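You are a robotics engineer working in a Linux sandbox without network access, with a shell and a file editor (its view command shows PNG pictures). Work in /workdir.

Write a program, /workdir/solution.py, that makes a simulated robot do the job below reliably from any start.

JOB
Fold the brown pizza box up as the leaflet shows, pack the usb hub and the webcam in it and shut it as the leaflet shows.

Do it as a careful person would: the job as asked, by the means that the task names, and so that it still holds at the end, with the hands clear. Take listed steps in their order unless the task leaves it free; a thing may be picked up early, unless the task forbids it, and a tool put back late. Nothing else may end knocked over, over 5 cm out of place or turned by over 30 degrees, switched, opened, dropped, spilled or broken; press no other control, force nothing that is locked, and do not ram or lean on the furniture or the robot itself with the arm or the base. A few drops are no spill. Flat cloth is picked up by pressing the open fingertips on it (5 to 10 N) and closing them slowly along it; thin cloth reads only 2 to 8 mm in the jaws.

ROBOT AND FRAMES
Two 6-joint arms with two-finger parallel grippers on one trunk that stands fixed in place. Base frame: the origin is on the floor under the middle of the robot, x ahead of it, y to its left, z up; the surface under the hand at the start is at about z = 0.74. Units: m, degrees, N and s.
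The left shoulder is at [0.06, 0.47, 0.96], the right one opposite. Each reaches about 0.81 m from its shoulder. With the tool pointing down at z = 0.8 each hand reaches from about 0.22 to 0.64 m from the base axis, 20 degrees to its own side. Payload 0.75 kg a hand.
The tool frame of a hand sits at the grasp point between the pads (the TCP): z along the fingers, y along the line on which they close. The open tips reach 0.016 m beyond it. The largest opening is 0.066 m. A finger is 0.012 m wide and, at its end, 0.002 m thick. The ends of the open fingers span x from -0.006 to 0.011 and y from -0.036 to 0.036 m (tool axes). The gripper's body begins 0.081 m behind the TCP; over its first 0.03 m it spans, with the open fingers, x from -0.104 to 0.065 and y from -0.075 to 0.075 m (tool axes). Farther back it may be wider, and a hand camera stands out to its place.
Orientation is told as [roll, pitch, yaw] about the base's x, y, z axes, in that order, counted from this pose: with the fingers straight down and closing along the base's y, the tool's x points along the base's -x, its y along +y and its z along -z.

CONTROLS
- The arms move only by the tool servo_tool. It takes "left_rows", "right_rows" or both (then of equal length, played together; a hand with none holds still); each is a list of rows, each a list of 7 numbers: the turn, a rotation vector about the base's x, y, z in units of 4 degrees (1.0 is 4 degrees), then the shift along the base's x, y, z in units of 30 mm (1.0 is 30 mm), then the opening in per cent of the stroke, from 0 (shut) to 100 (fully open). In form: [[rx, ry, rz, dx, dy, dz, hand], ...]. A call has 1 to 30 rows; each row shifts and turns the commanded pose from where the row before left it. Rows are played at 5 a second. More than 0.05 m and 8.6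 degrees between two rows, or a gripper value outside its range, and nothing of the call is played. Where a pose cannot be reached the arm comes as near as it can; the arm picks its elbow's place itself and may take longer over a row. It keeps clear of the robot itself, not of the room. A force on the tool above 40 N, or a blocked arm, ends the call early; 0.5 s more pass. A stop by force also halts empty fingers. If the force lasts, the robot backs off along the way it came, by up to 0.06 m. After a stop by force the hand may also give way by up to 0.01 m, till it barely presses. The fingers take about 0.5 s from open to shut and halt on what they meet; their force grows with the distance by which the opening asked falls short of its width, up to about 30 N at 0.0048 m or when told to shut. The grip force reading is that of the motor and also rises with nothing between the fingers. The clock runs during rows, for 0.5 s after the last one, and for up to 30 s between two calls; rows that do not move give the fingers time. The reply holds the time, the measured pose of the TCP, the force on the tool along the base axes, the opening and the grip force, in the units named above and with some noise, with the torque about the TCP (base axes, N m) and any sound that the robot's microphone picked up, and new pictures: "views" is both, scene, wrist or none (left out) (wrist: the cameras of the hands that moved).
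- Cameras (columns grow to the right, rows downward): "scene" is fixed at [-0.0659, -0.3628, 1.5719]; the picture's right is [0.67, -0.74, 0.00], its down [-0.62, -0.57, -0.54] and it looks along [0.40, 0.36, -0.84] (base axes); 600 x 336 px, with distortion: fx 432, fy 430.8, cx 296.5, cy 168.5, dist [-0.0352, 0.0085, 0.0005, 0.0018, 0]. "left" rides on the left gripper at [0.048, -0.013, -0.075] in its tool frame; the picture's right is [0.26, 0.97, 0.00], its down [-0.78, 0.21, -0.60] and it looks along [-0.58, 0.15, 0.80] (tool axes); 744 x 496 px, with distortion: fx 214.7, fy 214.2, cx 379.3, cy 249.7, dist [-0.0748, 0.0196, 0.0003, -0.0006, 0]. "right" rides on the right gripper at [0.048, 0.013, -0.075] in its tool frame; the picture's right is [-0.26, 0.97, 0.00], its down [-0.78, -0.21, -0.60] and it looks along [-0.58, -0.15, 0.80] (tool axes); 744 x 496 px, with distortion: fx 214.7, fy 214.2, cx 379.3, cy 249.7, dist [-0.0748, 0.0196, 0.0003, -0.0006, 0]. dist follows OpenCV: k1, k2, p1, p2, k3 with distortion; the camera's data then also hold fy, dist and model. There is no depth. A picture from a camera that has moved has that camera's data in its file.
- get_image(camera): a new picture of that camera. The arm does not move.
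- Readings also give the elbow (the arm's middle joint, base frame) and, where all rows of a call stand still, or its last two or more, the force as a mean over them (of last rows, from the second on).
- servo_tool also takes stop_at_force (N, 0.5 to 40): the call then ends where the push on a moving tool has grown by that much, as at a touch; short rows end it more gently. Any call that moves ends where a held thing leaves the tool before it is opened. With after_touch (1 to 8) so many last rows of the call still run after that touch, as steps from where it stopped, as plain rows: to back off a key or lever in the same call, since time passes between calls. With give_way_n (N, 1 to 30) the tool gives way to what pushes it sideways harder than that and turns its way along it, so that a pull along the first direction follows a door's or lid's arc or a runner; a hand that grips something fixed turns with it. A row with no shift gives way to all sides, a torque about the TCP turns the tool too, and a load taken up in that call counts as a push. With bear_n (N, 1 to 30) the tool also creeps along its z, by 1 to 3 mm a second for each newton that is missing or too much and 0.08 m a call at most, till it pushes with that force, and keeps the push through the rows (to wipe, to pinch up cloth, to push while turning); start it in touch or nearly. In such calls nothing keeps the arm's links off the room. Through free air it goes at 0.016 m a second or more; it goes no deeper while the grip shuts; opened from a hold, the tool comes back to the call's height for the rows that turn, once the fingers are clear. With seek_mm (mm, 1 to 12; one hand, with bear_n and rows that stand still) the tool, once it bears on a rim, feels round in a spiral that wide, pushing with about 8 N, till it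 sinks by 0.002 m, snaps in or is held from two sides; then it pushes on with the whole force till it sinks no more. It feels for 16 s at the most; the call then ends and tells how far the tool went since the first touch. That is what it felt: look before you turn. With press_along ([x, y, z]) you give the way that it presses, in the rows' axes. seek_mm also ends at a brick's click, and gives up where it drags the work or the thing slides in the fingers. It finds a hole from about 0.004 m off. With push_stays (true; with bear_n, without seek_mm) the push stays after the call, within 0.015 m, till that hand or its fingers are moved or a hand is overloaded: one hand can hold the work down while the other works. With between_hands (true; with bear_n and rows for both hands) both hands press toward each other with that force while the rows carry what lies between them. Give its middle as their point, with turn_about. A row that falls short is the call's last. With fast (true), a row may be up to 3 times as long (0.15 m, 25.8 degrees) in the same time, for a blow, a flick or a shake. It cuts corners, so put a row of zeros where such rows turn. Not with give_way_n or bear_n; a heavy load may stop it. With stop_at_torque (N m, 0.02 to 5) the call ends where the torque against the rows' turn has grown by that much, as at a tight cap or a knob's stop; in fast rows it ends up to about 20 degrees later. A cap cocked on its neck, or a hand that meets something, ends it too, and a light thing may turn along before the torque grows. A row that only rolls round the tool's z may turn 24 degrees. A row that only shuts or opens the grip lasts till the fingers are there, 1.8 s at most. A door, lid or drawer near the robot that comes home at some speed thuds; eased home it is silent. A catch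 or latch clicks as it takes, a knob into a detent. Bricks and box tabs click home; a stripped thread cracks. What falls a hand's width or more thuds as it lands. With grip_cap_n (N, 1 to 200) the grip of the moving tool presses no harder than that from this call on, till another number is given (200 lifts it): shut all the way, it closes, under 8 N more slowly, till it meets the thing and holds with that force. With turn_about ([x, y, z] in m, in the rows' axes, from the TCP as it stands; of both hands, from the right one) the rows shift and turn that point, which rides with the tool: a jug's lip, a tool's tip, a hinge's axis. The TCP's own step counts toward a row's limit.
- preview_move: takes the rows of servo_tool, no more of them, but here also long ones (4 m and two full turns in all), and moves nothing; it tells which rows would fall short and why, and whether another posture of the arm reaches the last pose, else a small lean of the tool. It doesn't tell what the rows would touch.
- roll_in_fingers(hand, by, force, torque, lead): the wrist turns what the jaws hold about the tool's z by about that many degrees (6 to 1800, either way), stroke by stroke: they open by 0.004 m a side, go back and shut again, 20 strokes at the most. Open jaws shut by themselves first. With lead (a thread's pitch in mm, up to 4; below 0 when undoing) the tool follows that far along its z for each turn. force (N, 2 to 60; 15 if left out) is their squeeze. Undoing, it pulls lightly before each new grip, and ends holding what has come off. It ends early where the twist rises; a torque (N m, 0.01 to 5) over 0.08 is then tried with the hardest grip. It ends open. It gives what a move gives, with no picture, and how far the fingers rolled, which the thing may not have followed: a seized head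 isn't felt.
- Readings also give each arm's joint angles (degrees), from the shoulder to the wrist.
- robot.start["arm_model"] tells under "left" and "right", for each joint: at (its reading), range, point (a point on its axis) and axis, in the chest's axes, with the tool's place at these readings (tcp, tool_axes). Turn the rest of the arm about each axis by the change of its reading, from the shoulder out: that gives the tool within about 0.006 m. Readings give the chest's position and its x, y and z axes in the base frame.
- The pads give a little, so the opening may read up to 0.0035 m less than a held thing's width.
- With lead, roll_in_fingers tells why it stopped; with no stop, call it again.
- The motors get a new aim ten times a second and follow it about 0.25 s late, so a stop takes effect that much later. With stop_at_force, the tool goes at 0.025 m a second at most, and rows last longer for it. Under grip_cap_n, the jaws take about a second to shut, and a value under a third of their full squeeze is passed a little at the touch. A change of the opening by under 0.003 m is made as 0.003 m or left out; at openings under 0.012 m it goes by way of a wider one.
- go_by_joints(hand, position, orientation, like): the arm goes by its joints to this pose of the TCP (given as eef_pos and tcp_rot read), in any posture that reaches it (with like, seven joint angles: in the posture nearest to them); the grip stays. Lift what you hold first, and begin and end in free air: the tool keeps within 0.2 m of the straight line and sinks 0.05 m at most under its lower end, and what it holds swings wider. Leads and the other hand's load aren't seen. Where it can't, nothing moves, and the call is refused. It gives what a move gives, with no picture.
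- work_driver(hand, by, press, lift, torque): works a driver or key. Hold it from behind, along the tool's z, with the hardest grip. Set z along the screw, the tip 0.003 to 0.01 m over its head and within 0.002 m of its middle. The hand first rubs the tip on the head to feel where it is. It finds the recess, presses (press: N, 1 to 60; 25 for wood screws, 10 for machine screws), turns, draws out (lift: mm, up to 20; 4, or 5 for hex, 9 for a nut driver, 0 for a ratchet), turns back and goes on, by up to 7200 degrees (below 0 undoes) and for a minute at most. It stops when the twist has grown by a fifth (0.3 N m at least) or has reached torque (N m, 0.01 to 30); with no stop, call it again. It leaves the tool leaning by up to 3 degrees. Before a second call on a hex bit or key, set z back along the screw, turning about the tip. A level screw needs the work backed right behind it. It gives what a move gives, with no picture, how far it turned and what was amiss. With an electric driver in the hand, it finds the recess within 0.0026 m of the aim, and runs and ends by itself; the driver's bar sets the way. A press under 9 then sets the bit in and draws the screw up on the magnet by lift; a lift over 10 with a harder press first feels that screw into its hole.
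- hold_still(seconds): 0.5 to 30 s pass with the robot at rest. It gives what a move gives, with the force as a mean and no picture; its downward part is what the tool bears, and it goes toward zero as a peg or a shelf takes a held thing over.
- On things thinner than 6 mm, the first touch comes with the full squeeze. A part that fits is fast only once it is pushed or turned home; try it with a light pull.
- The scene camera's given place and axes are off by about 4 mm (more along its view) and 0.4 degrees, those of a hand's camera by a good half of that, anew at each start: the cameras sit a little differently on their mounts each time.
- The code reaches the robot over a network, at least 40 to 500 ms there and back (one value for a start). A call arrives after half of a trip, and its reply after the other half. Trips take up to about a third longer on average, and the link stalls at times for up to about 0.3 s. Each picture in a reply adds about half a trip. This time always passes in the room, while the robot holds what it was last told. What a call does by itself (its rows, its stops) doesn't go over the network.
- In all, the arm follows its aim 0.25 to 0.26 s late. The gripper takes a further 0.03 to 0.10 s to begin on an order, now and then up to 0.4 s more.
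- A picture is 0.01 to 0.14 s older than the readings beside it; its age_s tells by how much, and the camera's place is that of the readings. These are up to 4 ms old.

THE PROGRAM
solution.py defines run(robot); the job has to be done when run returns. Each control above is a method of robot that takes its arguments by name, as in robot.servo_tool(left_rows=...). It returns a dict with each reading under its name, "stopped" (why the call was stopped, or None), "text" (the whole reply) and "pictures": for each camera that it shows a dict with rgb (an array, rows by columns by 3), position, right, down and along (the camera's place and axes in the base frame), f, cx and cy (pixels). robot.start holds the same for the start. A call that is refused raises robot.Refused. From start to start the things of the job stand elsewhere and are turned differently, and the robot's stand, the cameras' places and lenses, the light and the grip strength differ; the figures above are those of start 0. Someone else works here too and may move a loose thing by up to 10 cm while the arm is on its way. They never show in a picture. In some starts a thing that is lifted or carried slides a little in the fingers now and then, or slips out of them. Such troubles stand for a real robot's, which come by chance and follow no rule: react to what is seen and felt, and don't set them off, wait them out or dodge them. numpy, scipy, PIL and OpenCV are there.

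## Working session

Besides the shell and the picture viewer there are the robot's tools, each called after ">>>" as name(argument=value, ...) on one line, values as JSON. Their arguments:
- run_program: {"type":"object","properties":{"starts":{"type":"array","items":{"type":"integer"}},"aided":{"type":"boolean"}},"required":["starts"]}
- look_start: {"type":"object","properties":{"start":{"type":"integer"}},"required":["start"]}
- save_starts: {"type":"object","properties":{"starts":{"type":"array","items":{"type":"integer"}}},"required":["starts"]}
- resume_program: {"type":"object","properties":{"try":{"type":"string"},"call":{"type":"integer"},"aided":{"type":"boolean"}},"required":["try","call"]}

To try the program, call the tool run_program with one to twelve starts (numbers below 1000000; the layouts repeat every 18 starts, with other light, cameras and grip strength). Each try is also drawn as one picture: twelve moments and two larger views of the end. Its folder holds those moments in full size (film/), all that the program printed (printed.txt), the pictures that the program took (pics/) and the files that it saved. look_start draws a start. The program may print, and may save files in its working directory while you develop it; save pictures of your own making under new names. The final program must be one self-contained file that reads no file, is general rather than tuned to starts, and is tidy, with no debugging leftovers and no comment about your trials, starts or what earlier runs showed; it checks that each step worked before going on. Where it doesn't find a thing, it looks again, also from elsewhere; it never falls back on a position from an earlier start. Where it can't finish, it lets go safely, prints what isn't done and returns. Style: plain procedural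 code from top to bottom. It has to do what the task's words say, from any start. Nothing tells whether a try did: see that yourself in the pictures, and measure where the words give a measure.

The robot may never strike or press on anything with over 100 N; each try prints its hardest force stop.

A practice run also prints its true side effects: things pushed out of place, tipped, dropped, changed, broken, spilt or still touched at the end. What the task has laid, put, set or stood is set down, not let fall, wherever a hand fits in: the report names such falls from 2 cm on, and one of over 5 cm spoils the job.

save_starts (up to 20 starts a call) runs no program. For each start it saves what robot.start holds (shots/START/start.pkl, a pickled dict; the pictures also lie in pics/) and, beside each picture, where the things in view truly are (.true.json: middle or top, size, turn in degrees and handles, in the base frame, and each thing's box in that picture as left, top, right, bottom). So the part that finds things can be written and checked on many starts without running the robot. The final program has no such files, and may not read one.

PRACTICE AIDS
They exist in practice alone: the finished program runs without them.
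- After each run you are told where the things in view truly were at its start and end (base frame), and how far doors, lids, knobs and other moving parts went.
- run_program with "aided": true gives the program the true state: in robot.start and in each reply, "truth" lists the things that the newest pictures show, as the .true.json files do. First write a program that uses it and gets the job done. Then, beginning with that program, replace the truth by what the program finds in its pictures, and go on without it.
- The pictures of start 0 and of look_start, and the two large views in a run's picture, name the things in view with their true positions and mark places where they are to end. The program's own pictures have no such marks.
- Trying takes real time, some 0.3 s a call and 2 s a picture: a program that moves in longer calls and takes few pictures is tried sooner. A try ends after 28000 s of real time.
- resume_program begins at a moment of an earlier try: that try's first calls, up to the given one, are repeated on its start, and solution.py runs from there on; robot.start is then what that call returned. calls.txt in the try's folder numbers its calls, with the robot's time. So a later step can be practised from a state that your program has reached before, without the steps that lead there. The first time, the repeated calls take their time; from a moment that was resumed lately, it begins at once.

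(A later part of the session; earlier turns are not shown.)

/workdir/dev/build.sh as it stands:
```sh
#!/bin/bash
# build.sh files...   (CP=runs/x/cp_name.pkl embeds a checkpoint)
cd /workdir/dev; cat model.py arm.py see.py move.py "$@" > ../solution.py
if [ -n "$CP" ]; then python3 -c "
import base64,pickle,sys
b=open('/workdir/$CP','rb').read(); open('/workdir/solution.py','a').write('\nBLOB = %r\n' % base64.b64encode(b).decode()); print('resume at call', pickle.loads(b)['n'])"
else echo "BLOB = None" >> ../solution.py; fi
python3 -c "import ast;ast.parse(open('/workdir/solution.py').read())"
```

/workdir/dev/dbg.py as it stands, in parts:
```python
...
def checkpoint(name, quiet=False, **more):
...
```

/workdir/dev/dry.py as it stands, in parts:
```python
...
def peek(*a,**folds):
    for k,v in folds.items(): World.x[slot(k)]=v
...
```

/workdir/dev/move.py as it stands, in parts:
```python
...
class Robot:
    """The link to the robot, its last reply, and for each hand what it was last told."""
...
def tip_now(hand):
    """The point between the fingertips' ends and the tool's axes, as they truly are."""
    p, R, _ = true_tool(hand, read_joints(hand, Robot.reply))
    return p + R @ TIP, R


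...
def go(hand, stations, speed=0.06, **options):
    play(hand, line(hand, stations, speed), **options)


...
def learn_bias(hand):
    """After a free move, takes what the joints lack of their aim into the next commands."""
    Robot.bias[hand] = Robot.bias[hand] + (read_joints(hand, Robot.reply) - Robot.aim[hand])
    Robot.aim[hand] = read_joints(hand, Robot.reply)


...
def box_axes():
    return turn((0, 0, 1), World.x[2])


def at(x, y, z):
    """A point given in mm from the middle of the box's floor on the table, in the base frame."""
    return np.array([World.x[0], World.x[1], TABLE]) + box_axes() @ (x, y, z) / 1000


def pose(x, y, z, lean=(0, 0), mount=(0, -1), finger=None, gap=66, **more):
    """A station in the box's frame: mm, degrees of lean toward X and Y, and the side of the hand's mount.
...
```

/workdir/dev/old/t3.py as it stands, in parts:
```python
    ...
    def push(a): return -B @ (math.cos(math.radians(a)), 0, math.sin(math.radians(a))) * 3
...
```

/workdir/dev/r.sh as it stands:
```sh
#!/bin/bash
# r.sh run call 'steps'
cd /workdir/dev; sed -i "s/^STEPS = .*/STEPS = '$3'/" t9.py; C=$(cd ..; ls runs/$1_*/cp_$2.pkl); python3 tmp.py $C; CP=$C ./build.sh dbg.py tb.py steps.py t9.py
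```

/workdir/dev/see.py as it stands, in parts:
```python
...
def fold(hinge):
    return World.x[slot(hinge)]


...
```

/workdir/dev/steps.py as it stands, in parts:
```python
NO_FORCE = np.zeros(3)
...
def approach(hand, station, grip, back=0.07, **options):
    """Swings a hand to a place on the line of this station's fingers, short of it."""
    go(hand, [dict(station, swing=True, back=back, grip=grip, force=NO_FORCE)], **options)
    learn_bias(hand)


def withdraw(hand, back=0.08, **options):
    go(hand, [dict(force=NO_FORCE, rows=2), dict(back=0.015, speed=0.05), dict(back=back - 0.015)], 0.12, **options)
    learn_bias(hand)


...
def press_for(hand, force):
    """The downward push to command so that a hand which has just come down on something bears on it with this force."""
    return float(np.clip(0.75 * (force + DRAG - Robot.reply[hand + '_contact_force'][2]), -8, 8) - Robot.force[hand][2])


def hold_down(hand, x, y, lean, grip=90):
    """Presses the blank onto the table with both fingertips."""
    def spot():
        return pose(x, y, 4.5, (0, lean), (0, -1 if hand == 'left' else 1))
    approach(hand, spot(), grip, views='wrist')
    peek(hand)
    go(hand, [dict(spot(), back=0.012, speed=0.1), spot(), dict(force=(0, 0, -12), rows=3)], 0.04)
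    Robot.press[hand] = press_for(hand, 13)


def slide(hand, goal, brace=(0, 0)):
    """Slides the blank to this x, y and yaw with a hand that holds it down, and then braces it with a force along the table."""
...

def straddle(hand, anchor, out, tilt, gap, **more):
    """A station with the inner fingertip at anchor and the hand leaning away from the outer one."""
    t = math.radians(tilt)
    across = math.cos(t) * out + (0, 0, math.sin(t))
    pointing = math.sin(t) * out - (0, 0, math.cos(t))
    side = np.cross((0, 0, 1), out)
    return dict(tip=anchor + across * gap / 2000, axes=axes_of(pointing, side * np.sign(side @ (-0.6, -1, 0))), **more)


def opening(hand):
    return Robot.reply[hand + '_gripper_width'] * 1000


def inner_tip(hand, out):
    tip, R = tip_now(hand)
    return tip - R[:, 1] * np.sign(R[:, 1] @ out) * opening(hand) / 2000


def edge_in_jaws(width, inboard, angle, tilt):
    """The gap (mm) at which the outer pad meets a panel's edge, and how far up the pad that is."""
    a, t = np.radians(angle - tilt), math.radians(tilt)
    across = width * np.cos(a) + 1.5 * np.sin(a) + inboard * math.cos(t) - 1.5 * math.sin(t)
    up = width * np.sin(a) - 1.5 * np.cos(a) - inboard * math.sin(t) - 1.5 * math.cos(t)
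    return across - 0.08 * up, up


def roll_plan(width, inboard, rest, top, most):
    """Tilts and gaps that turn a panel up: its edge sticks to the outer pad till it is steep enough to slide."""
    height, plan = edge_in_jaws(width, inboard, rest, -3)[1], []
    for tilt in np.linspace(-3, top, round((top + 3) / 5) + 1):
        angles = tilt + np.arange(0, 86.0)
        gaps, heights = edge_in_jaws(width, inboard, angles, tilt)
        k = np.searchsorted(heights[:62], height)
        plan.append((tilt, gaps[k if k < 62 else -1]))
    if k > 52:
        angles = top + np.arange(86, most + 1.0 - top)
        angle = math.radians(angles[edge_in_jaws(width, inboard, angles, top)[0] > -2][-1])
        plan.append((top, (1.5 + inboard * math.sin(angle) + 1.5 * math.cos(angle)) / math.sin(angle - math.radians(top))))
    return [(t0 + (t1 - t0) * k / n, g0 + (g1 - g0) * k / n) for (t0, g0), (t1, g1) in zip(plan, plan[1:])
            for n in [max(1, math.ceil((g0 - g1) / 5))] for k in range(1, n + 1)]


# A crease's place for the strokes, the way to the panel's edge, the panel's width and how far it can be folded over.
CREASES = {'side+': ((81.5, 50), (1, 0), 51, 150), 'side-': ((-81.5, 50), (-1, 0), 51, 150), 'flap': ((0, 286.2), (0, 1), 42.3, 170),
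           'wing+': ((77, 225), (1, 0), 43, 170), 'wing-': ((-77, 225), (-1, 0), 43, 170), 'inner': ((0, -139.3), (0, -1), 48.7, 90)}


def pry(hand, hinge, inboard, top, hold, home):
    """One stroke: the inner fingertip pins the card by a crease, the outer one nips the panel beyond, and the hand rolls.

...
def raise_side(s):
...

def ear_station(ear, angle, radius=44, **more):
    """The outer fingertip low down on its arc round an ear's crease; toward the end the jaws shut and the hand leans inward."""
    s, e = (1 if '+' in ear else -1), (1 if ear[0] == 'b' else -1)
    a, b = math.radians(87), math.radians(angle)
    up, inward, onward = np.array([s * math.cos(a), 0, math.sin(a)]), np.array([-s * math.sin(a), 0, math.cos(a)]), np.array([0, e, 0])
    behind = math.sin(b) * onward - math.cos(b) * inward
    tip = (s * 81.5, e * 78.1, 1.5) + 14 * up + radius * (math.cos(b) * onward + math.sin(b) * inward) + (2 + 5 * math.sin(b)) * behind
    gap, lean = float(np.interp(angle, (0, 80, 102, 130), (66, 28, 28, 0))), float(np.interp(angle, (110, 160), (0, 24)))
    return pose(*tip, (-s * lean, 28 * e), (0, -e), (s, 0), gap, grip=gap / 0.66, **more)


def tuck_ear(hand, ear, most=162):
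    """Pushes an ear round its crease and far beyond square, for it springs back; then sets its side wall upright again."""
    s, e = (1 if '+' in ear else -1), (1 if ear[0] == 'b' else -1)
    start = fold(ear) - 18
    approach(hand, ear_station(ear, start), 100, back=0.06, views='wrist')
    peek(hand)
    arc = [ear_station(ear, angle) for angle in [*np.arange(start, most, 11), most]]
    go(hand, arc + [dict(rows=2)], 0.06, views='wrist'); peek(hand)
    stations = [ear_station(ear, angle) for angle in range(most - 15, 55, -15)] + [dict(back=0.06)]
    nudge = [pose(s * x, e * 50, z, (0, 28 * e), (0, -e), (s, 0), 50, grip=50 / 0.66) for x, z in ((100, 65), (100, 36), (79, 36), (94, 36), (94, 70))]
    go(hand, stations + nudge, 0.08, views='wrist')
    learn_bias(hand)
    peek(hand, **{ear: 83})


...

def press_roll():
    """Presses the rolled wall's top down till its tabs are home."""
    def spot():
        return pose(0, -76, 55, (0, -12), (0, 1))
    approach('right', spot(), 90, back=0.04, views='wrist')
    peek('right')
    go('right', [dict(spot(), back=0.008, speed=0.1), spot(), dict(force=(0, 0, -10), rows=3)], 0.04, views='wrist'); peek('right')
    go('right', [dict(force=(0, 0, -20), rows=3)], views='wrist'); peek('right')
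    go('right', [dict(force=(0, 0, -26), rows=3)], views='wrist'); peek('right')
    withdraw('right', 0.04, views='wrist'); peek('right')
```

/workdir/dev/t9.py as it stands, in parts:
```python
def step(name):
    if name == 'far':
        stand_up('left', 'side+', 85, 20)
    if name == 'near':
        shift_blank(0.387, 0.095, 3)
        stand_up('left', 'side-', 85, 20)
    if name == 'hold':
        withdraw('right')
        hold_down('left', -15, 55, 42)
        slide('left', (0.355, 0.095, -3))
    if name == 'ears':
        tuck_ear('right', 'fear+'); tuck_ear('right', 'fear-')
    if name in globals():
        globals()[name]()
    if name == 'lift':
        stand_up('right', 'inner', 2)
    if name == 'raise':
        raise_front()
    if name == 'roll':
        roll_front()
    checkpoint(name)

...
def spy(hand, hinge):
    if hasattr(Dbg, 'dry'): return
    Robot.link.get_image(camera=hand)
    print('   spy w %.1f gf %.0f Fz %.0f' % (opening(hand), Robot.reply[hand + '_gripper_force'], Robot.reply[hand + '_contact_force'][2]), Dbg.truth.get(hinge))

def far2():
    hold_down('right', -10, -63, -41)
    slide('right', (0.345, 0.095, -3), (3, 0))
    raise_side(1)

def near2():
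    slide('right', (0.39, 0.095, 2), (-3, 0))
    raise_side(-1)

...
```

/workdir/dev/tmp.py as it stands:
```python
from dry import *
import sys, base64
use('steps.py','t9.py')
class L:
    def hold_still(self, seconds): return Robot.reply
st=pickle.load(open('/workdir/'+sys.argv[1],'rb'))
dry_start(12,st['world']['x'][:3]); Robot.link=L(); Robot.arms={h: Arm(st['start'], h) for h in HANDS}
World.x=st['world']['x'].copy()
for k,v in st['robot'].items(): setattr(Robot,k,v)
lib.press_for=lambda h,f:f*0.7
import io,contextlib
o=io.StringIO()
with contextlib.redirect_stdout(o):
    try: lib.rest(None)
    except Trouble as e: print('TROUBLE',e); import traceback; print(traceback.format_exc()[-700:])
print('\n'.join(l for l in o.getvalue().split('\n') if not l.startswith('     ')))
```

>>> resume_program(try="046_start12", call=91, aided=true)

```text
start 12: the program ran to its end; ended at 286 s after 4 calls; force stops 0; side effects: kit is still touched; picture: runs/048_start12/film.png
truly, at the start (base frame, m): brown pizza box middle [0.358, 0.087, 0.741], turned -5.0 degrees; usb hub middle [0.35, -0.286, 0.748], turned -26.0 degrees; brown pizza box inside top [0.358, 0.088, 0.743], turned -5.0 degrees; webcam middle [0.286, -0.18, 0.749], turned -42.0 degrees; brown pizza box front wall middle [0.349, -0.02, 0.741], turned to -0.0 degrees (shut 90.0, open 0.0); brown pizza box left side middle [0.251, 0.096, 0.741], turned to -0.0 degrees (shut 90.0, open 0.0); brown pizza box wall top middle [0.346, -0.049, 0.741], turned to -0.0 degrees (shut 90.0, open 0.0); brown pizza box right side middle [0.465, 0.077, 0.741], turned to -0.0 degrees (shut 90.0, open 0.0); brown pizza box left front ear middle [0.242, -0.011, 0.741], turned to -0.0 degrees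 (shut 90.0, open 0.0); brown pizza box inner wall middle [0.344, -0.077, 0.741], turned to -0.0 degrees (shut 90.0, open 0.0); brown pizza box back wall middle [0.368, 0.194, 0.741], turned to -0.0 degrees (shut 90.0, open 0.0); brown pizza box right front ear middle [0.455, -0.03, 0.741], turned to -0.0 degrees (shut 90.0, open 0.0); brown pizza box left back ear middle [0.261, 0.202, 0.741], turned to 0.0 degrees (shut 90.0, open 0.0); brown pizza box right back ear middle [0.474, 0.184, 0.741], turned to 0.0 degrees (shut 90.0, open 0.0); hard disk middle [0.405, -0.398, 0.789], turned -90.0 degrees; leaflet middle [0.625, 0.015, 0.873], turned -89.0 degrees
truly, at the end (base frame, m): brown pizza box middle [0.346, 0.096, 0.741], turned -4.0 degrees; usb hub middle [0.35, -0.286, 0.748], turned -26.0 degrees; brown pizza box inside top [0.346, 0.098, 0.743], turned -4.0 degrees; webcam middle [0.286, -0.18, 0.749], turned -42.0 degrees; brown pizza box wall top middle [0.341, 0.018, 0.793], turned to 81.1 degrees (shut 90.0, open 0.0); brown pizza box back wall middle [0.353, 0.203, 0.741], turned to 0.2 degrees (shut 90.0, open 0.0); brown pizza box inner wall middle [0.341, 0.022, 0.768], turned to 98.0 degrees (shut 90.0, open 0.0); brown pizza box front wall middle [0.341, 0.014, 0.767], turned to 89.5 degrees (shut 90.0, open 0.0); brown pizza box left back ear middle [0.269, 0.208, 0.767], turned to -3.1 degrees (shut 90.0, open 0.0); brown pizza box right front ear middle [0.393, 0.015, 0.767], turned to 89.6 degrees (shut 90.0, open 0.0); brown pizza box left front ear middle [0.289, 0.021, 0.767], turned to 89.6 degrees (shut 90.0, open 0.0); brown pizza box left side middle [0.264, 0.101, 0.767], turned to 89.3 degrees (shut 90.0, open 0.0); brown pizza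 box right side middle [0.427, 0.091, 0.767], turned to 90.0 degrees (shut 90.0, open 0.0); brown pizza box right back ear middle [0.448, 0.193, 0.767], turned to -29.5 degrees (shut 90.0, open 0.0); brown pizza box lid middle [0.359, 0.305, 0.742], turned to -0.2 degrees (shut 90.0, open 0.0); brown pizza box left lid wing middle [0.263, 0.314, 0.742], turned to 0.1 degrees (shut 90.0, open 0.0)
truly, parts that move: brown pizza box front wall turns from 90 (shut) to 0 (open) degrees: -0 at the start, -0 to 90.5 on the way, 89.5 at the end; brown pizza box left side turns from 90 (shut) to 0 (open) degrees: -0 at the start, -0 to 90.2 on the way, 89.3 at the end; brown pizza box wall top turns from 90 (shut) to 0 (open) degrees: -0 at the start, -0 to 97.5 on the way, 81.1 at the end; brown pizza box right side turns from 90 (shut) to 0 (open) degrees: -0 at the start, -0 to 90 on the way, 90 at the end; brown pizza box left front ear turns from 90 (shut) to 0 (open) degrees: -0 at the start, -0 to 94 on the way, 89.6 at the end; brown pizza box inner wall turns from 90 (shut) to 0 (open) degrees: -0 at the start, -0 to 110.6 on the way, 98 at the end; brown pizza box back wall turns from 90 (shut) to 0 (open) degrees: -0 at the start, -0 to 0.2 on the way, 0.2 at the end; brown pizza box right front ear turns from 90 (shut) to 0 (open) degrees: -0 at the start, -0 to 91.8 on the way, 89.6 at the end
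  #92 look 40 r 39/232 box (348 101 -3) T  front 90 top 78 inner 102 side+ 90 fear+ 90 bear+ -30 side- 89 fear- 90 bear- -3
   #93 heard: click, click
  #93 look 41 r 39/225 box (348 100 -3) T  front 90 top 80 inner 100 side+ 90 fear+ 90 bear+ -30 side- 89 fear- 90 bear- -3
  #94 look 42 r 29/212 box (347 96 -4) T  front 90 top 81 inner 99 side+ 90 fear+ 90 bear+ -30 side- 89 fear- 90 bear- -3
  #95 look 43 r 75/289 box (346 95 -4) T  front 90 top 81 inner 98 side+ 90 fear+ 90 bear+ -30 side- 89 fear- 90 bear- -3
== checkpoint seat at call 95
```

```bash
cd /workdir/dev
python3 - <<'E'
s=open('steps.py').read()
s=s[:s.index('def press_roll')]+'''def press_roll():
    """Presses the rolled wall's top down, and so holds the box."""
    def spot():
        return pose(0, -75, 55, (0, -25), (0, 1))
    approach('right', spot(), 90, back=0.04, views='wrist')
    peek('right')
    go('right', [dict(spot(), back=0.008, speed=0.1), spot(), dict(force=(0, 0, -18), rows=4)], 0.04, views='wrist'); peek('right')


def back_ears():
    withdraw('left', 0.1)
    press_roll()
    tuck_ear('left', 'bear+')
    tuck_ear('left', 'bear-')
'''
open('steps.py','w').write(s)
E
./r.sh 048 seat 'back_ears'; ls ../my | head -40
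```

```text
back_ears hands 10 [at(-7 -11 207) l(-65 37 16)] table 27 platform 28 leaflet 37 body-box 13 bend 8 [l(65 38 16)] elbow 48 limit 16 calls 10

resume at call 95
a.png
cal12.pkl
cams.pkl
leaf.png
rect.npy
scenes0.png
scenes1.png
```

```bash
cd /workdir/dev; python3 - <<'E'
s=open('steps.py').read()
s=s.replace("return pose(*tip, (-s * lean, 28 * e), (0, -e), (s, 0), gap, grip=gap / 0.66, **more)","return pose(*tip, (-s * lean, EAR_LEAN[e]), (0, 1), (s, 0), gap, grip=gap / 0.66, **more)")
s=s.replace("pose(s * x, e * 50, z, (0, 28 * e), (0, -e), (s, 0), 50, grip=50 / 0.66)","pose(s * x, e * 50, z, (0, EAR_LEAN[e]), (0, 1), (s, 0), 50, grip=50 / 0.66)")
s=s.replace("def ear_station(","EAR_LEAN = {-1: -28, 1: 12}\n\n\ndef ear_station(")
s=s.replace("pose(0, -75, 55, (0, -25), (0, 1))","pose(0, -75, 55, (0, -28), (0, 1))")
open('steps.py','w').write(s)
E
./r.sh 048 seat 'back_ears'
```

```text
back_ears hands 45 table 27 platform 28 leaflet 38 body-box 18 bend 15 elbow 48 limit 16 calls 11

resume at call 95
```

>>> resume_program(try="048_start12", call=95, aided=true)

```text
start 12: the program ran to its end; ended at 333 s after 11 calls; force stops 0; side effects: kit roll is still touched; picture: runs/049_start12/film.png
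truly, at the start (base frame, m): brown pizza box middle [0.358, 0.087, 0.741], turned -5.0 degrees; usb hub middle [0.35, -0.286, 0.748], turned -26.0 degrees; brown pizza box inside top [0.358, 0.088, 0.743], turned -5.0 degrees; webcam middle [0.286, -0.18, 0.749], turned -42.0 degrees; brown pizza box front wall middle [0.349, -0.02, 0.741], turned to -0.0 degrees (shut 90.0, open 0.0); brown pizza box left side middle [0.251, 0.096, 0.741], turned to -0.0 degrees (shut 90.0, open 0.0); brown pizza box wall top middle [0.346, -0.049, 0.741], turned to -0.0 degrees (shut 90.0, open 0.0); brown pizza box right side middle [0.465, 0.077, 0.741], turned to -0.0 degrees (shut 90.0, open 0.0); brown pizza box left front ear middle [0.242, -0.011, 0.741], turned to -0.0 degrees (shut 90.0, open 0.0); brown pizza box inner wall middle [0.344, -0.077, 0.741], turned to -0.0 degrees (shut 90.0, open 0.0); brown pizza box back wall middle [0.368, 0.194, 0.741], turned to -0.0 degrees (shut 90.0, open 0.0); brown pizza box right front ear middle [0.455, -0.03, 0.741], turned to -0.0 degrees (shut 90.0, open 0.0); brown pizza box left back ear middle [0.261, 0.202, 0.741], turned to 0.0 degrees (shut 90.0, open 0.0); brown pizza box right back ear middle [0.474, 0.184, 0.741], turned to 0.0 degrees (shut 90.0, open 0.0); hard disk middle [0.405, -0.398, 0.789], turned -90.0 degrees; leaflet middle [0.625, 0.015, 0.873], turned -89.0 degrees
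truly, at the end (base frame, m): brown pizza box middle [0.347, 0.098, 0.741], turned -4.0 degrees; usb hub middle [0.35, -0.286, 0.748], turned -26.0 degrees; brown pizza box inside top [0.347, 0.099, 0.743], turned -4.0 degrees; webcam middle [0.286, -0.18, 0.749], turned -42.0 degrees; brown pizza box wall top middle [0.342, 0.02, 0.793], turned to 81.3 degrees (shut 90.0, open 0.0); brown pizza box inner wall middle [0.342, 0.023, 0.768], turned to 97.8 degrees (shut 90.0, open 0.0); brown pizza box front wall middle [0.342, 0.016, 0.767], turned to 90.5 degrees (shut 90.0, open 0.0); brown pizza box left back ear middle [0.299, 0.18, 0.767], turned to 88.2 degrees (shut 90.0, open 0.0); brown pizza box left side middle [0.265, 0.103, 0.767], turned to 89.1 degrees (shut 90.0, open 0.0); brown pizza box back wall middle [0.354, 0.205, 0.742], turned to -0.0 degrees (shut 90.0, open 0.0); brown pizza box right side middle [0.428, 0.092, 0.767], turned to 90.0 degrees (shut 90.0, open 0.0); brown pizza box right back ear middle [0.405, 0.174, 0.767], turned to 86.9 degrees (shut 90.0, open 0.0); brown pizza box left lid wing middle [0.264, 0.316, 0.742], turned to 0.1 degrees (shut 90.0, open 0.0); brown pizza box lid middle [0.36, 0.306, 0.742], turned to 0.0 degrees (shut 90.0, open 0.0); brown pizza box right lid wing middle [0.457, 0.304, 0.742], turned to 0.1 degrees (shut 90.0, open 0.0); brown pizza box lid flap middle [0.367, 0.404, 0.742], turned to 0.0 degrees (shut 90.0, open 0.0)
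truly, parts that move: brown pizza box front wall turns from 90 (shut) to 0 (open) degrees: -0 at the start, -0 to 90.5 on the way, 90.5 at the end; brown pizza box left side turns from 90 (shut) to 0 (open) degrees: -0 at the start, -0 to 89.3 on the way, 89.1 at the end; brown pizza box wall top turns from 90 (shut) to 0 (open) degrees: -0 at the start, -0 to 81.3 on the way, 81.3 at the end; brown pizza box right side turns from 90 (shut) to 0 (open) degrees: -0 at the start, -0 to 90 on the way, 90 at the end; brown pizza box left front ear turns from 90 (shut) to 0 (open) degrees: -0 at the start, -0 to 90.1 on the way, 90.1 at the end; brown pizza box inner wall turns from 90 (shut) to 0 (open) degrees: -0 at the start, -0 to 102 on the way, 97.8 at the end; brown pizza box back wall turns from 90 (shut) to 0 (open) degrees: -0 at the start, -0 to 0.2 on the way, -0 at the end; brown pizza box right front ear turns from 90 (shut) to 0 (open) degrees: -0 at the start, -0 to 90.1 on the way, 90.1 at the end
  #97 look 44 r 204/576 box (347 96 -4) T  front 90 top 81 inner 98 side+ 90 fear+ 90 bear+ -30 side- 89 fear- 90 bear- -3
  #98 look 45 r 161/539 box (347 95 -3) T  front 90 top 81 inner 98 side+ 90 fear+ 90 bear+ -30 side- 89 fear- 90 bear- -3
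  #100 look 46 l 194/400 box (345 96 -4) T  front 90 top 81 inner 98 side+ 90 fear+ 90? bear+ -30 side- 89 fear- 90? bear- -3
  #102 look 47 l 18/314 box (345 96 -4) T  front 90 top 81 inner 98 side+ 90 fear+ 90? bear+ 163 side- 89 fear- 90? bear- -3
  #103 look 48 l 165/487 box (347 96 -3) T  front 90 top 81 inner 98 side+ 90 fear+ 90? bear+ 87 side- 89 fear- 90? bear- -3
  #104 look 49 l 153/370 box (345 95 -4) T  front 90 top 81 inner 98 side+ 90 fear+ 90? bear+ 87 side- 89 fear- 90? bear- -3
  #105 look 50 l 3/252 box (345 95 -4) T  front 90 top 81 inner 98 side+ 90 fear+ 90? bear+ 87 side- 89 fear- 90? bear- 166
  #106 look 51 l 126/392 box (346 95 -4) T  front 90 top 81 inner 98 side+ 90 fear+ 90? bear+ 87 side- 89 fear- 90? bear- 88
== checkpoint back_ears at call 106
```

View /workdir/my/leaf.png

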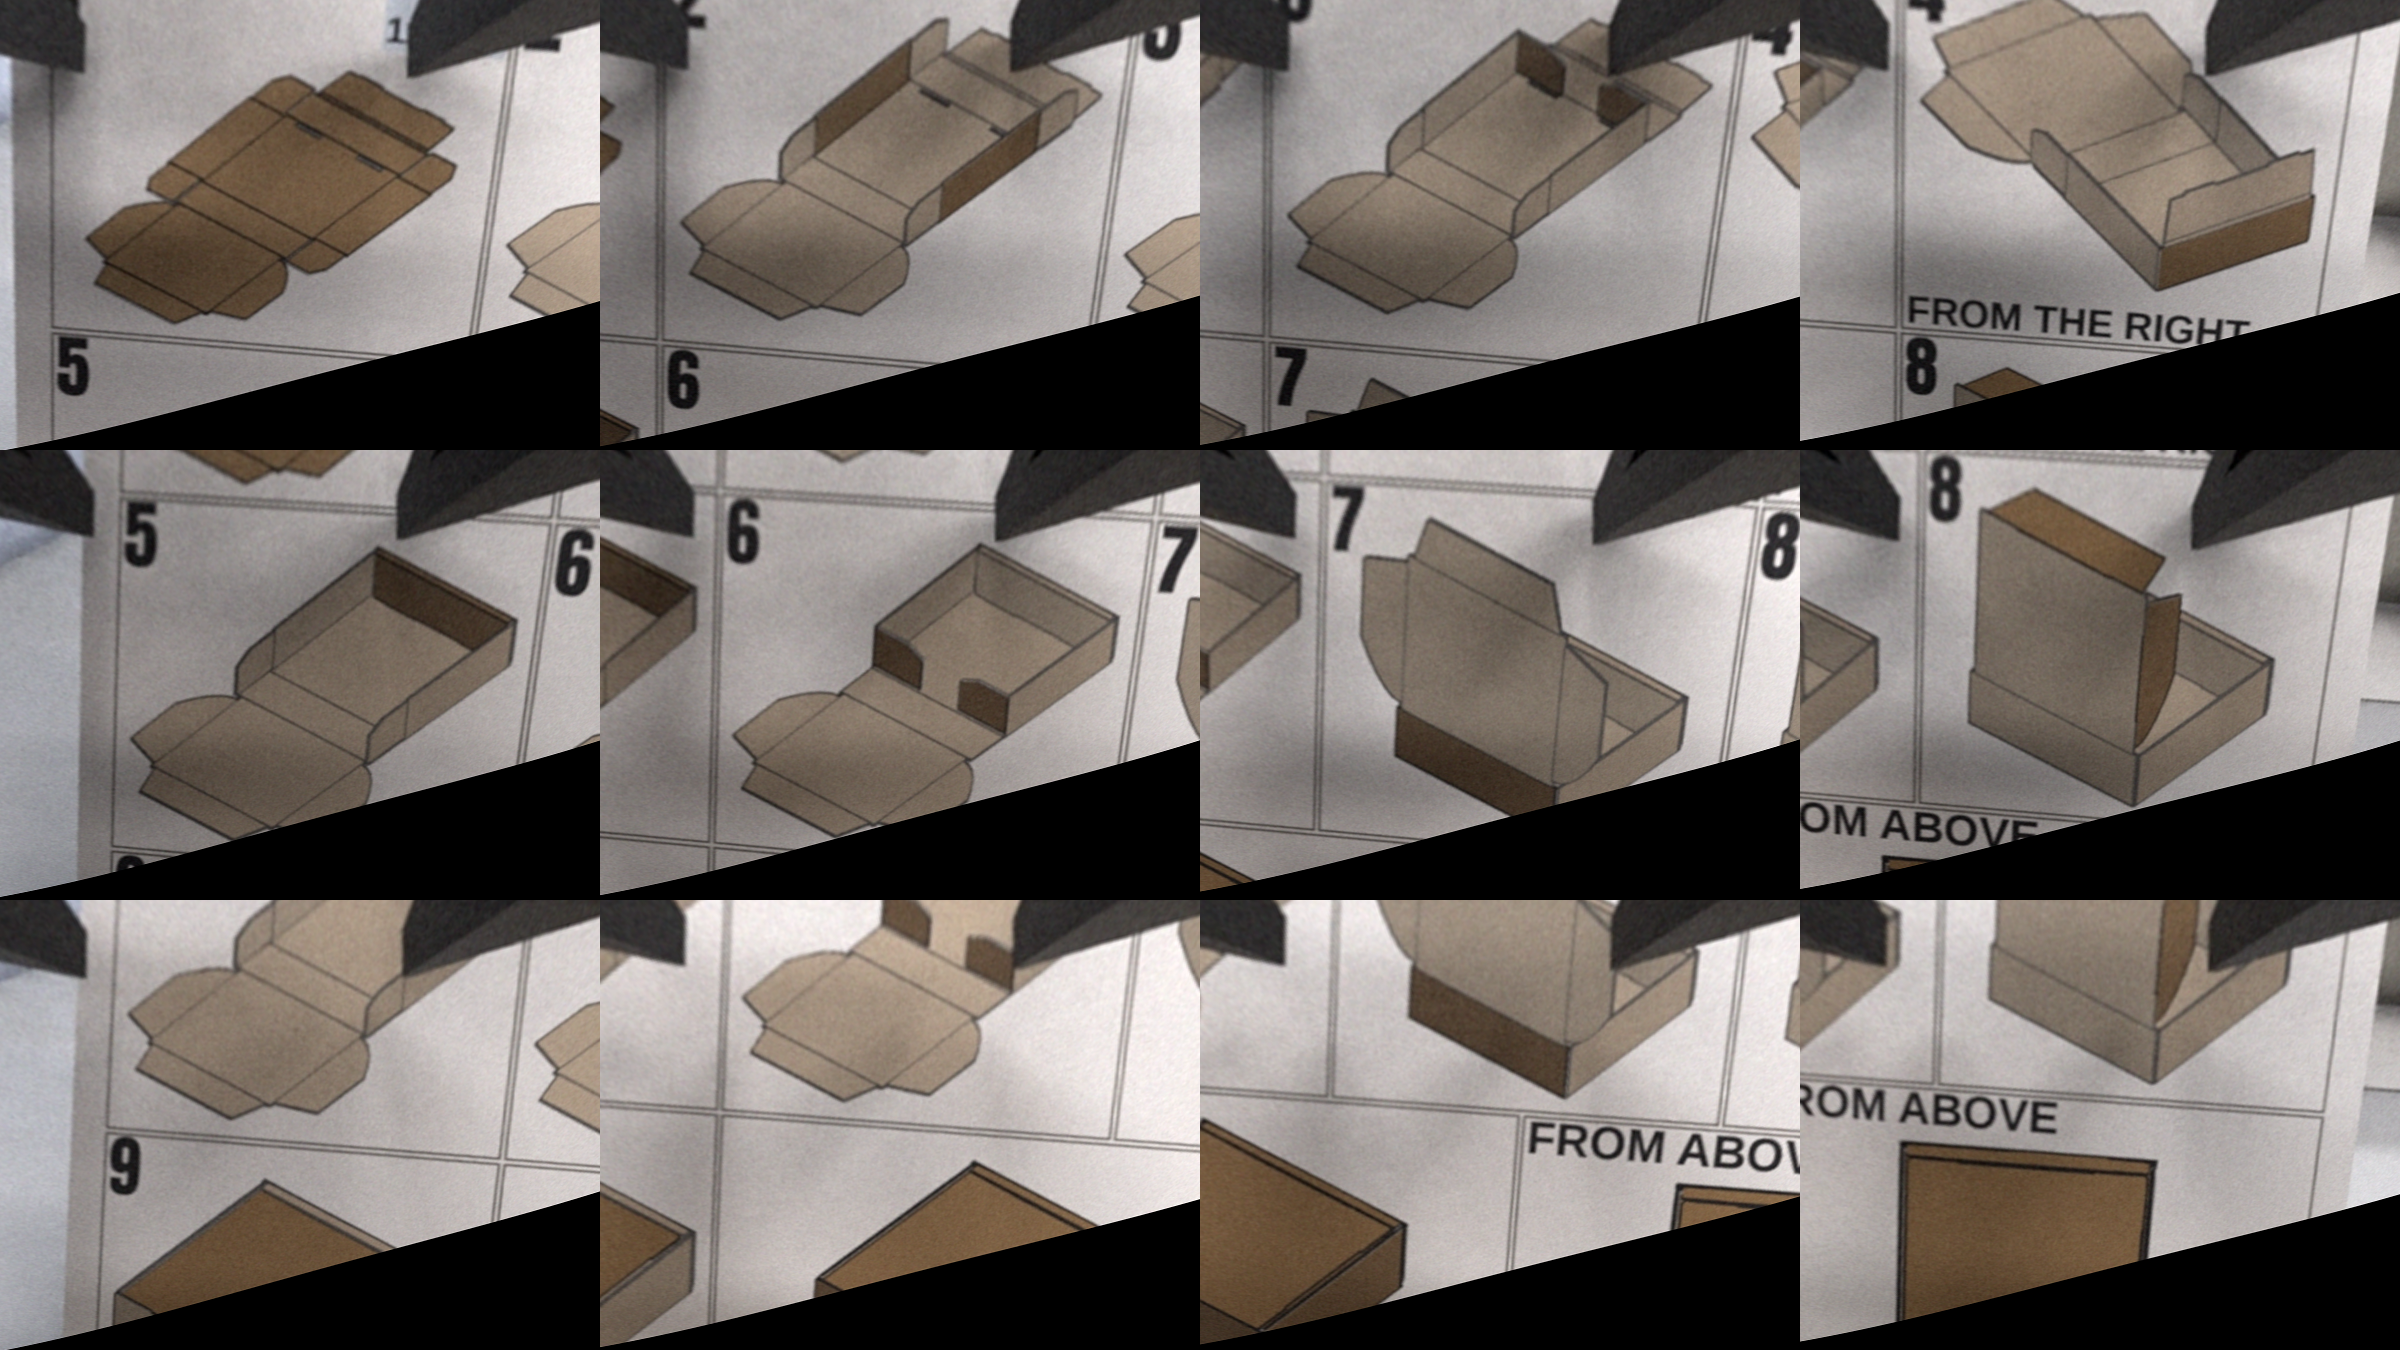

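```bash
cd /workdir/dev; python3 - <<'E'
s=open('steps.py').read()
a=s.index('def straddle('); b=s.index('EAR_LEAN =')
s=s[:a]+'''def opening(hand):
    return Robot.reply[hand + '_gripper_width'] * 1000


def fingertip(hand, side):
    """Where the fingertip on this side of a hand is."""
    tip, R = tip_now(hand)
    return tip + R[:, 1] * np.sign(R[:, 1] @ side) * opening(hand) / 2000


# A crease's place for the fingers, the way to its panel's edge, the panel's width and the side for the hand's mount.
CREASES = {'side+': ((81.5, 50), (1, 0), 51, (0, 1)), 'side-': ((-81.5, 50), (-1, 0), 51, (0, 1)),
           'wing+': ((77, 245), (1, 0), 43, (0, 1)), 'wing-': ((-77, 245), (-1, 0), 43, (0, 1)),
           'flap': ((0, 286.2), (0, 1), 42.3, (1, 0)), 'inner': ((0, -139.3), (0, -1), 48.7, (1, 0))}


def straddle(hinge, inboard, tilt, gap, **more):
    """The inner fingertip on the card so many mm short of a crease, and the hand leaning away from the outer one."""
    place, way, _, mount = CREASES[hinge]
    way = np.array(way)
    return pose(*(place - (inboard - 0.1 * max(tilt, 0)) * way), 3, -tilt * way, mount, -way, gap, **more)


def pry(hand, hinge):
    """Starts a fold: the inner fingertip pins the card by the crease, the outer one nips the panel's edge, and the hand rolls."""
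    place, way, width, _ = CREASES[hinge]
    out, inboard, top = box_axes() @ (*way, 0), 8.5, 27 if hinge == 'inner' else 24
    go(hand, [straddle(hinge, inboard, -3, 66, back=0.012, speed=0.1, grip=100)])
    learn_bias(hand)
    stations = []
    for _ in range(3):
        go(hand, stations + [straddle(hinge, inboard, -3, 66, back=0.008, speed=0.08), straddle(hinge, inboard, -3, 66, speed=0.04),
                             dict(force=(0, 0, -12), rows=3)])
        landed = (at(*place, 3) - fingertip(hand, -out)) @ out * 1000
        if abs(landed - 8.5) < 3.5:
            break
        inboard -= 0.8 * (landed - 8.5)
        stations = [dict(force=NO_FORCE, rows=2), dict(back=0.008)]
    meet, press = width + landed, max(11, press_for(hand, 12))
    stations = [straddle(hinge, inboard, -3, gap, grip=(gap - 1) / 0.66) for gap in np.arange(meet, 63.5, 6)[::-1]]
    go(hand, [dict(force=(0, 0, -press))] + stations, grip_cap_n=200)
    go(hand, [dict(grip=(meet - 13) / 0.66), dict(rows=2)], grip_cap_n=8)
    print('     landed %.1f press %.0f meet %.1f opening %.1f' % (landed, press, meet, opening(hand)))
    go(hand, [straddle(hinge, inboard, tilt, opening(hand)) for tilt in np.linspace(0, top, 7)] + [dict(rows=2)], 0.12)
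    print('     after %.1f' % opening(hand))
    gaps = np.linspace(opening(hand), 66, 4)
    stations = [straddle(hinge, inboard, top, gap, grip=last / 0.66, force=(0, 0, 4 - press)) for gap, last in zip([*gaps[1:], 66], gaps)]
    stations += [straddle(hinge, inboard, tilt, 66) for tilt in np.linspace(top, 0, 5)[1:]]
    go(hand, stations + [dict(force=NO_FORCE, rows=2), dict(back=0.012), dict(back=0.04, speed=0.1)], 0.16, grip_cap_n=200, views='wrist')


def panel_station(hinge, angle, below, push=(0, 0), **more):
    """The outer fingertip so many mm below a panel's edge; push is along the panel and square to it."""
    place, way, width, mount = CREASES[hinge]
    a, out, up = math.radians(angle), np.array([*way, 0]), np.array([0, 0, 1])
    along, square = math.cos(a) * out + math.sin(a) * up, math.cos(a) * up - math.sin(a) * out
    tip = (*place, 1.5) + width * along - 1.5 * square - below * (along if angle > 90 else up)
    lean = out[:2] * np.interp(angle, (20, 70), (8, 0)) + (0, np.interp(angle, (70, 120), (0, 0 if 'side' in hinge else 12)))
    gap = float(np.interp(angle, (70, 120), (66, 66 if 'side' in hinge else 30)))
    return pose(*tip, lean, mount, way, gap, grip=gap / 0.66, force=push[1] * square - push[0] * along, **more)


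def lift_panel(hinge):
    """The outer pad bears on the raised edge of a panel and lifts it past the angle where it could slip."""
    _, way, width, _ = CREASES[hinge]
    rest = fold(hinge)
    below = min(width * math.sin(math.radians(rest)) - 0.5, 12)
    start = panel_station(hinge, rest, below, shift=0.006 * box_axes() @ (*way, 0))
    arc = [panel_station(hinge, a, below, (np.interp(a, (35, 70), (7, 2)), np.interp(a, (rest, rest + 12), (0, 2.5))))
           for a in np.arange(rest + 3, 72, 4)]
    go('left', [dict(start, back=0.015, speed=0.08), start, dict(rows=1), panel_station(hinge, rest, below, (7, 0), rows=5), dict(rows=1)] + arc,
       0.04, views='wrist')


def stand_up(hinge, most):
    """Folds a panel up from the table and on to this angle, far beyond square, for it springs back."""
    place, way, _, _ = CREASES[hinge]
    out = box_axes() @ (*way, 0)
    approach('left', straddle(hinge, 8.5, -3, 66), 100, views='wrist')
    peek('left')
    for _ in range(7):
        if fold(hinge) < 3:
            pry('left', hinge); peek('left', **{hinge: 8})
            continue
        lift_panel(hinge); peek('left', **{hinge: 65})
        if fold(hinge) > 45:
            break
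        go('left', [dict(force=NO_FORCE, rows=2), dict(back=0.03)], views='wrist'); learn_bias('left'); peek('left')
    arc = [panel_station(hinge, a, np.interp(a, (110, 140), (12, 8)), (0, 2.5)) for a in range(75, most - 8, 6)]
    go('left', arc + [panel_station(hinge, most - 6, 8, (0, 8 if 'side' in hinge else 2.5), rows=3)], 0.05)
    for _ in range(6):
        offset = fingertip('left', out) - at(*place, 1.5)
        angle = math.degrees(math.atan2(offset[2], offset @ out)) % 360 + 2.3
        print('     angle %.1f' % angle)
        if angle > most - 1.5:
            break
        go('left', [dict(force=Robot.force['left'] - (0, 0, np.clip(0.6 * (most - angle), 1.5, 4)), rows=2), dict(rows=2)])
    if 'side' in hinge:
        go('left', [dict(force=Robot.force['left'] + (0, 0, 4), rows=2)])
    Robot.reply = Robot.link.hold_still(seconds=10); spy('left', hinge)
    go('left', [panel_station(hinge, a, 12) for a in range(most - 5, 60, -10)] + [dict(back=0.05)], 0.06, views='wrist')
    learn_bias('left')
    peek('left', **{hinge: 0.647 * (most - 12)})


'''+s[b:]
s=s.replace("def hold_down(hand, x, y, lean, grip=90):","def hold_down(hand, x, y, lean, grip=90, back=0.07):").replace("""    approach(hand, spot(), grip, views='wrist')
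    peek(hand)
    go(hand, [dict(spot(), back=0.012""","""    approach(hand, spot(), grip, back, views='wrist')
    peek(hand)
    go(hand, [dict(spot(), back=0.012""")
open('steps.py','w').write(s)
s=open('t9.py').read()
s=s.replace("raise_side(1)","stand_up('side+', 149)").replace("raise_side(-1)","stand_up('side-', 149)")
s=s.replace("stand_up('right', 'inner', 2)","approach('right', straddle('inner', 8.5, -3, 66), 100, views='wrist'); peek('right'); pry('right', 'inner'); peek('right', inner=5)")
s+='''
def over():
    Robot.press['right'] = 14
    slide('right', (0.357, -0.05, -3))
    withdraw('right', 0.05)

def wings():
    hold_down('right', 0, 180, -30, back=0.1)
    slide('right', (0.357, -0.05, -3), (3, 0))
    stand_up('wing+', 153)
    checkpoint('wing1')
    slide('right', (0.382, -0.05, 0), (-3, 0))
    stand_up('wing-', 153)

def flap():
    slide('right', (0.382, -0.05, 0), (0, 3))
    stand_up('flap', 165)
'''
open('t9.py','w').write(s)
E
./r.sh 049 back_ears 'over wings flap'
```

```text
over     hands 53 table 101 platform 89 leaflet 129 body-box 89 bend 30 elbow 87 limit 32 calls 3
wing1    hands 0 [at(-22 220 164) l(24 206 70)] table 48 platform 60 leaflet -1 [l(101 245 1)] body-box 7 [r(-0 180 5)bear-] bend 26 elbow 44 limit 5 [r(-0 180 5)(59 65 44 17 46 -40)] calls 22
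TROUBLE the right hand cannot reach [0.382 0.13  0.745]
  step(name)
    ~~~~^^^^^^
  File "t9.py", line 15, in step
    globals()[name]()
    ~~~~~~~~~~~~~~~^^
  File "t9.py", line 62, in wings
    slide('right', (0.382, -0.05, 0), (-3, 0))
    ~~~~~^^^^^^^^^^^^^^^^^^^^^^^^^^^^^^^^^^^^^
  File "steps.py", line 53, in slide
    go(hand, stations + [dict(rows=2)], 0.05, views='wrist')
    ~~^^^^^^^^^^^^^^^^^^^^^^^^^^^^^^^^^^^^^^^^^^^^^^^^^^^^^^
  File "move.py", line 133, in go
    play(hand, line(hand, stations, speed), **options)
  File "move.py", line 126, in line
    raise Trouble('the %s hand cannot reach %s' % (hand, np.round(to_tip, 3)))
lib.Trouble: the right hand cannot reach [0.382 0.13  0.745]


resume at call 106
```

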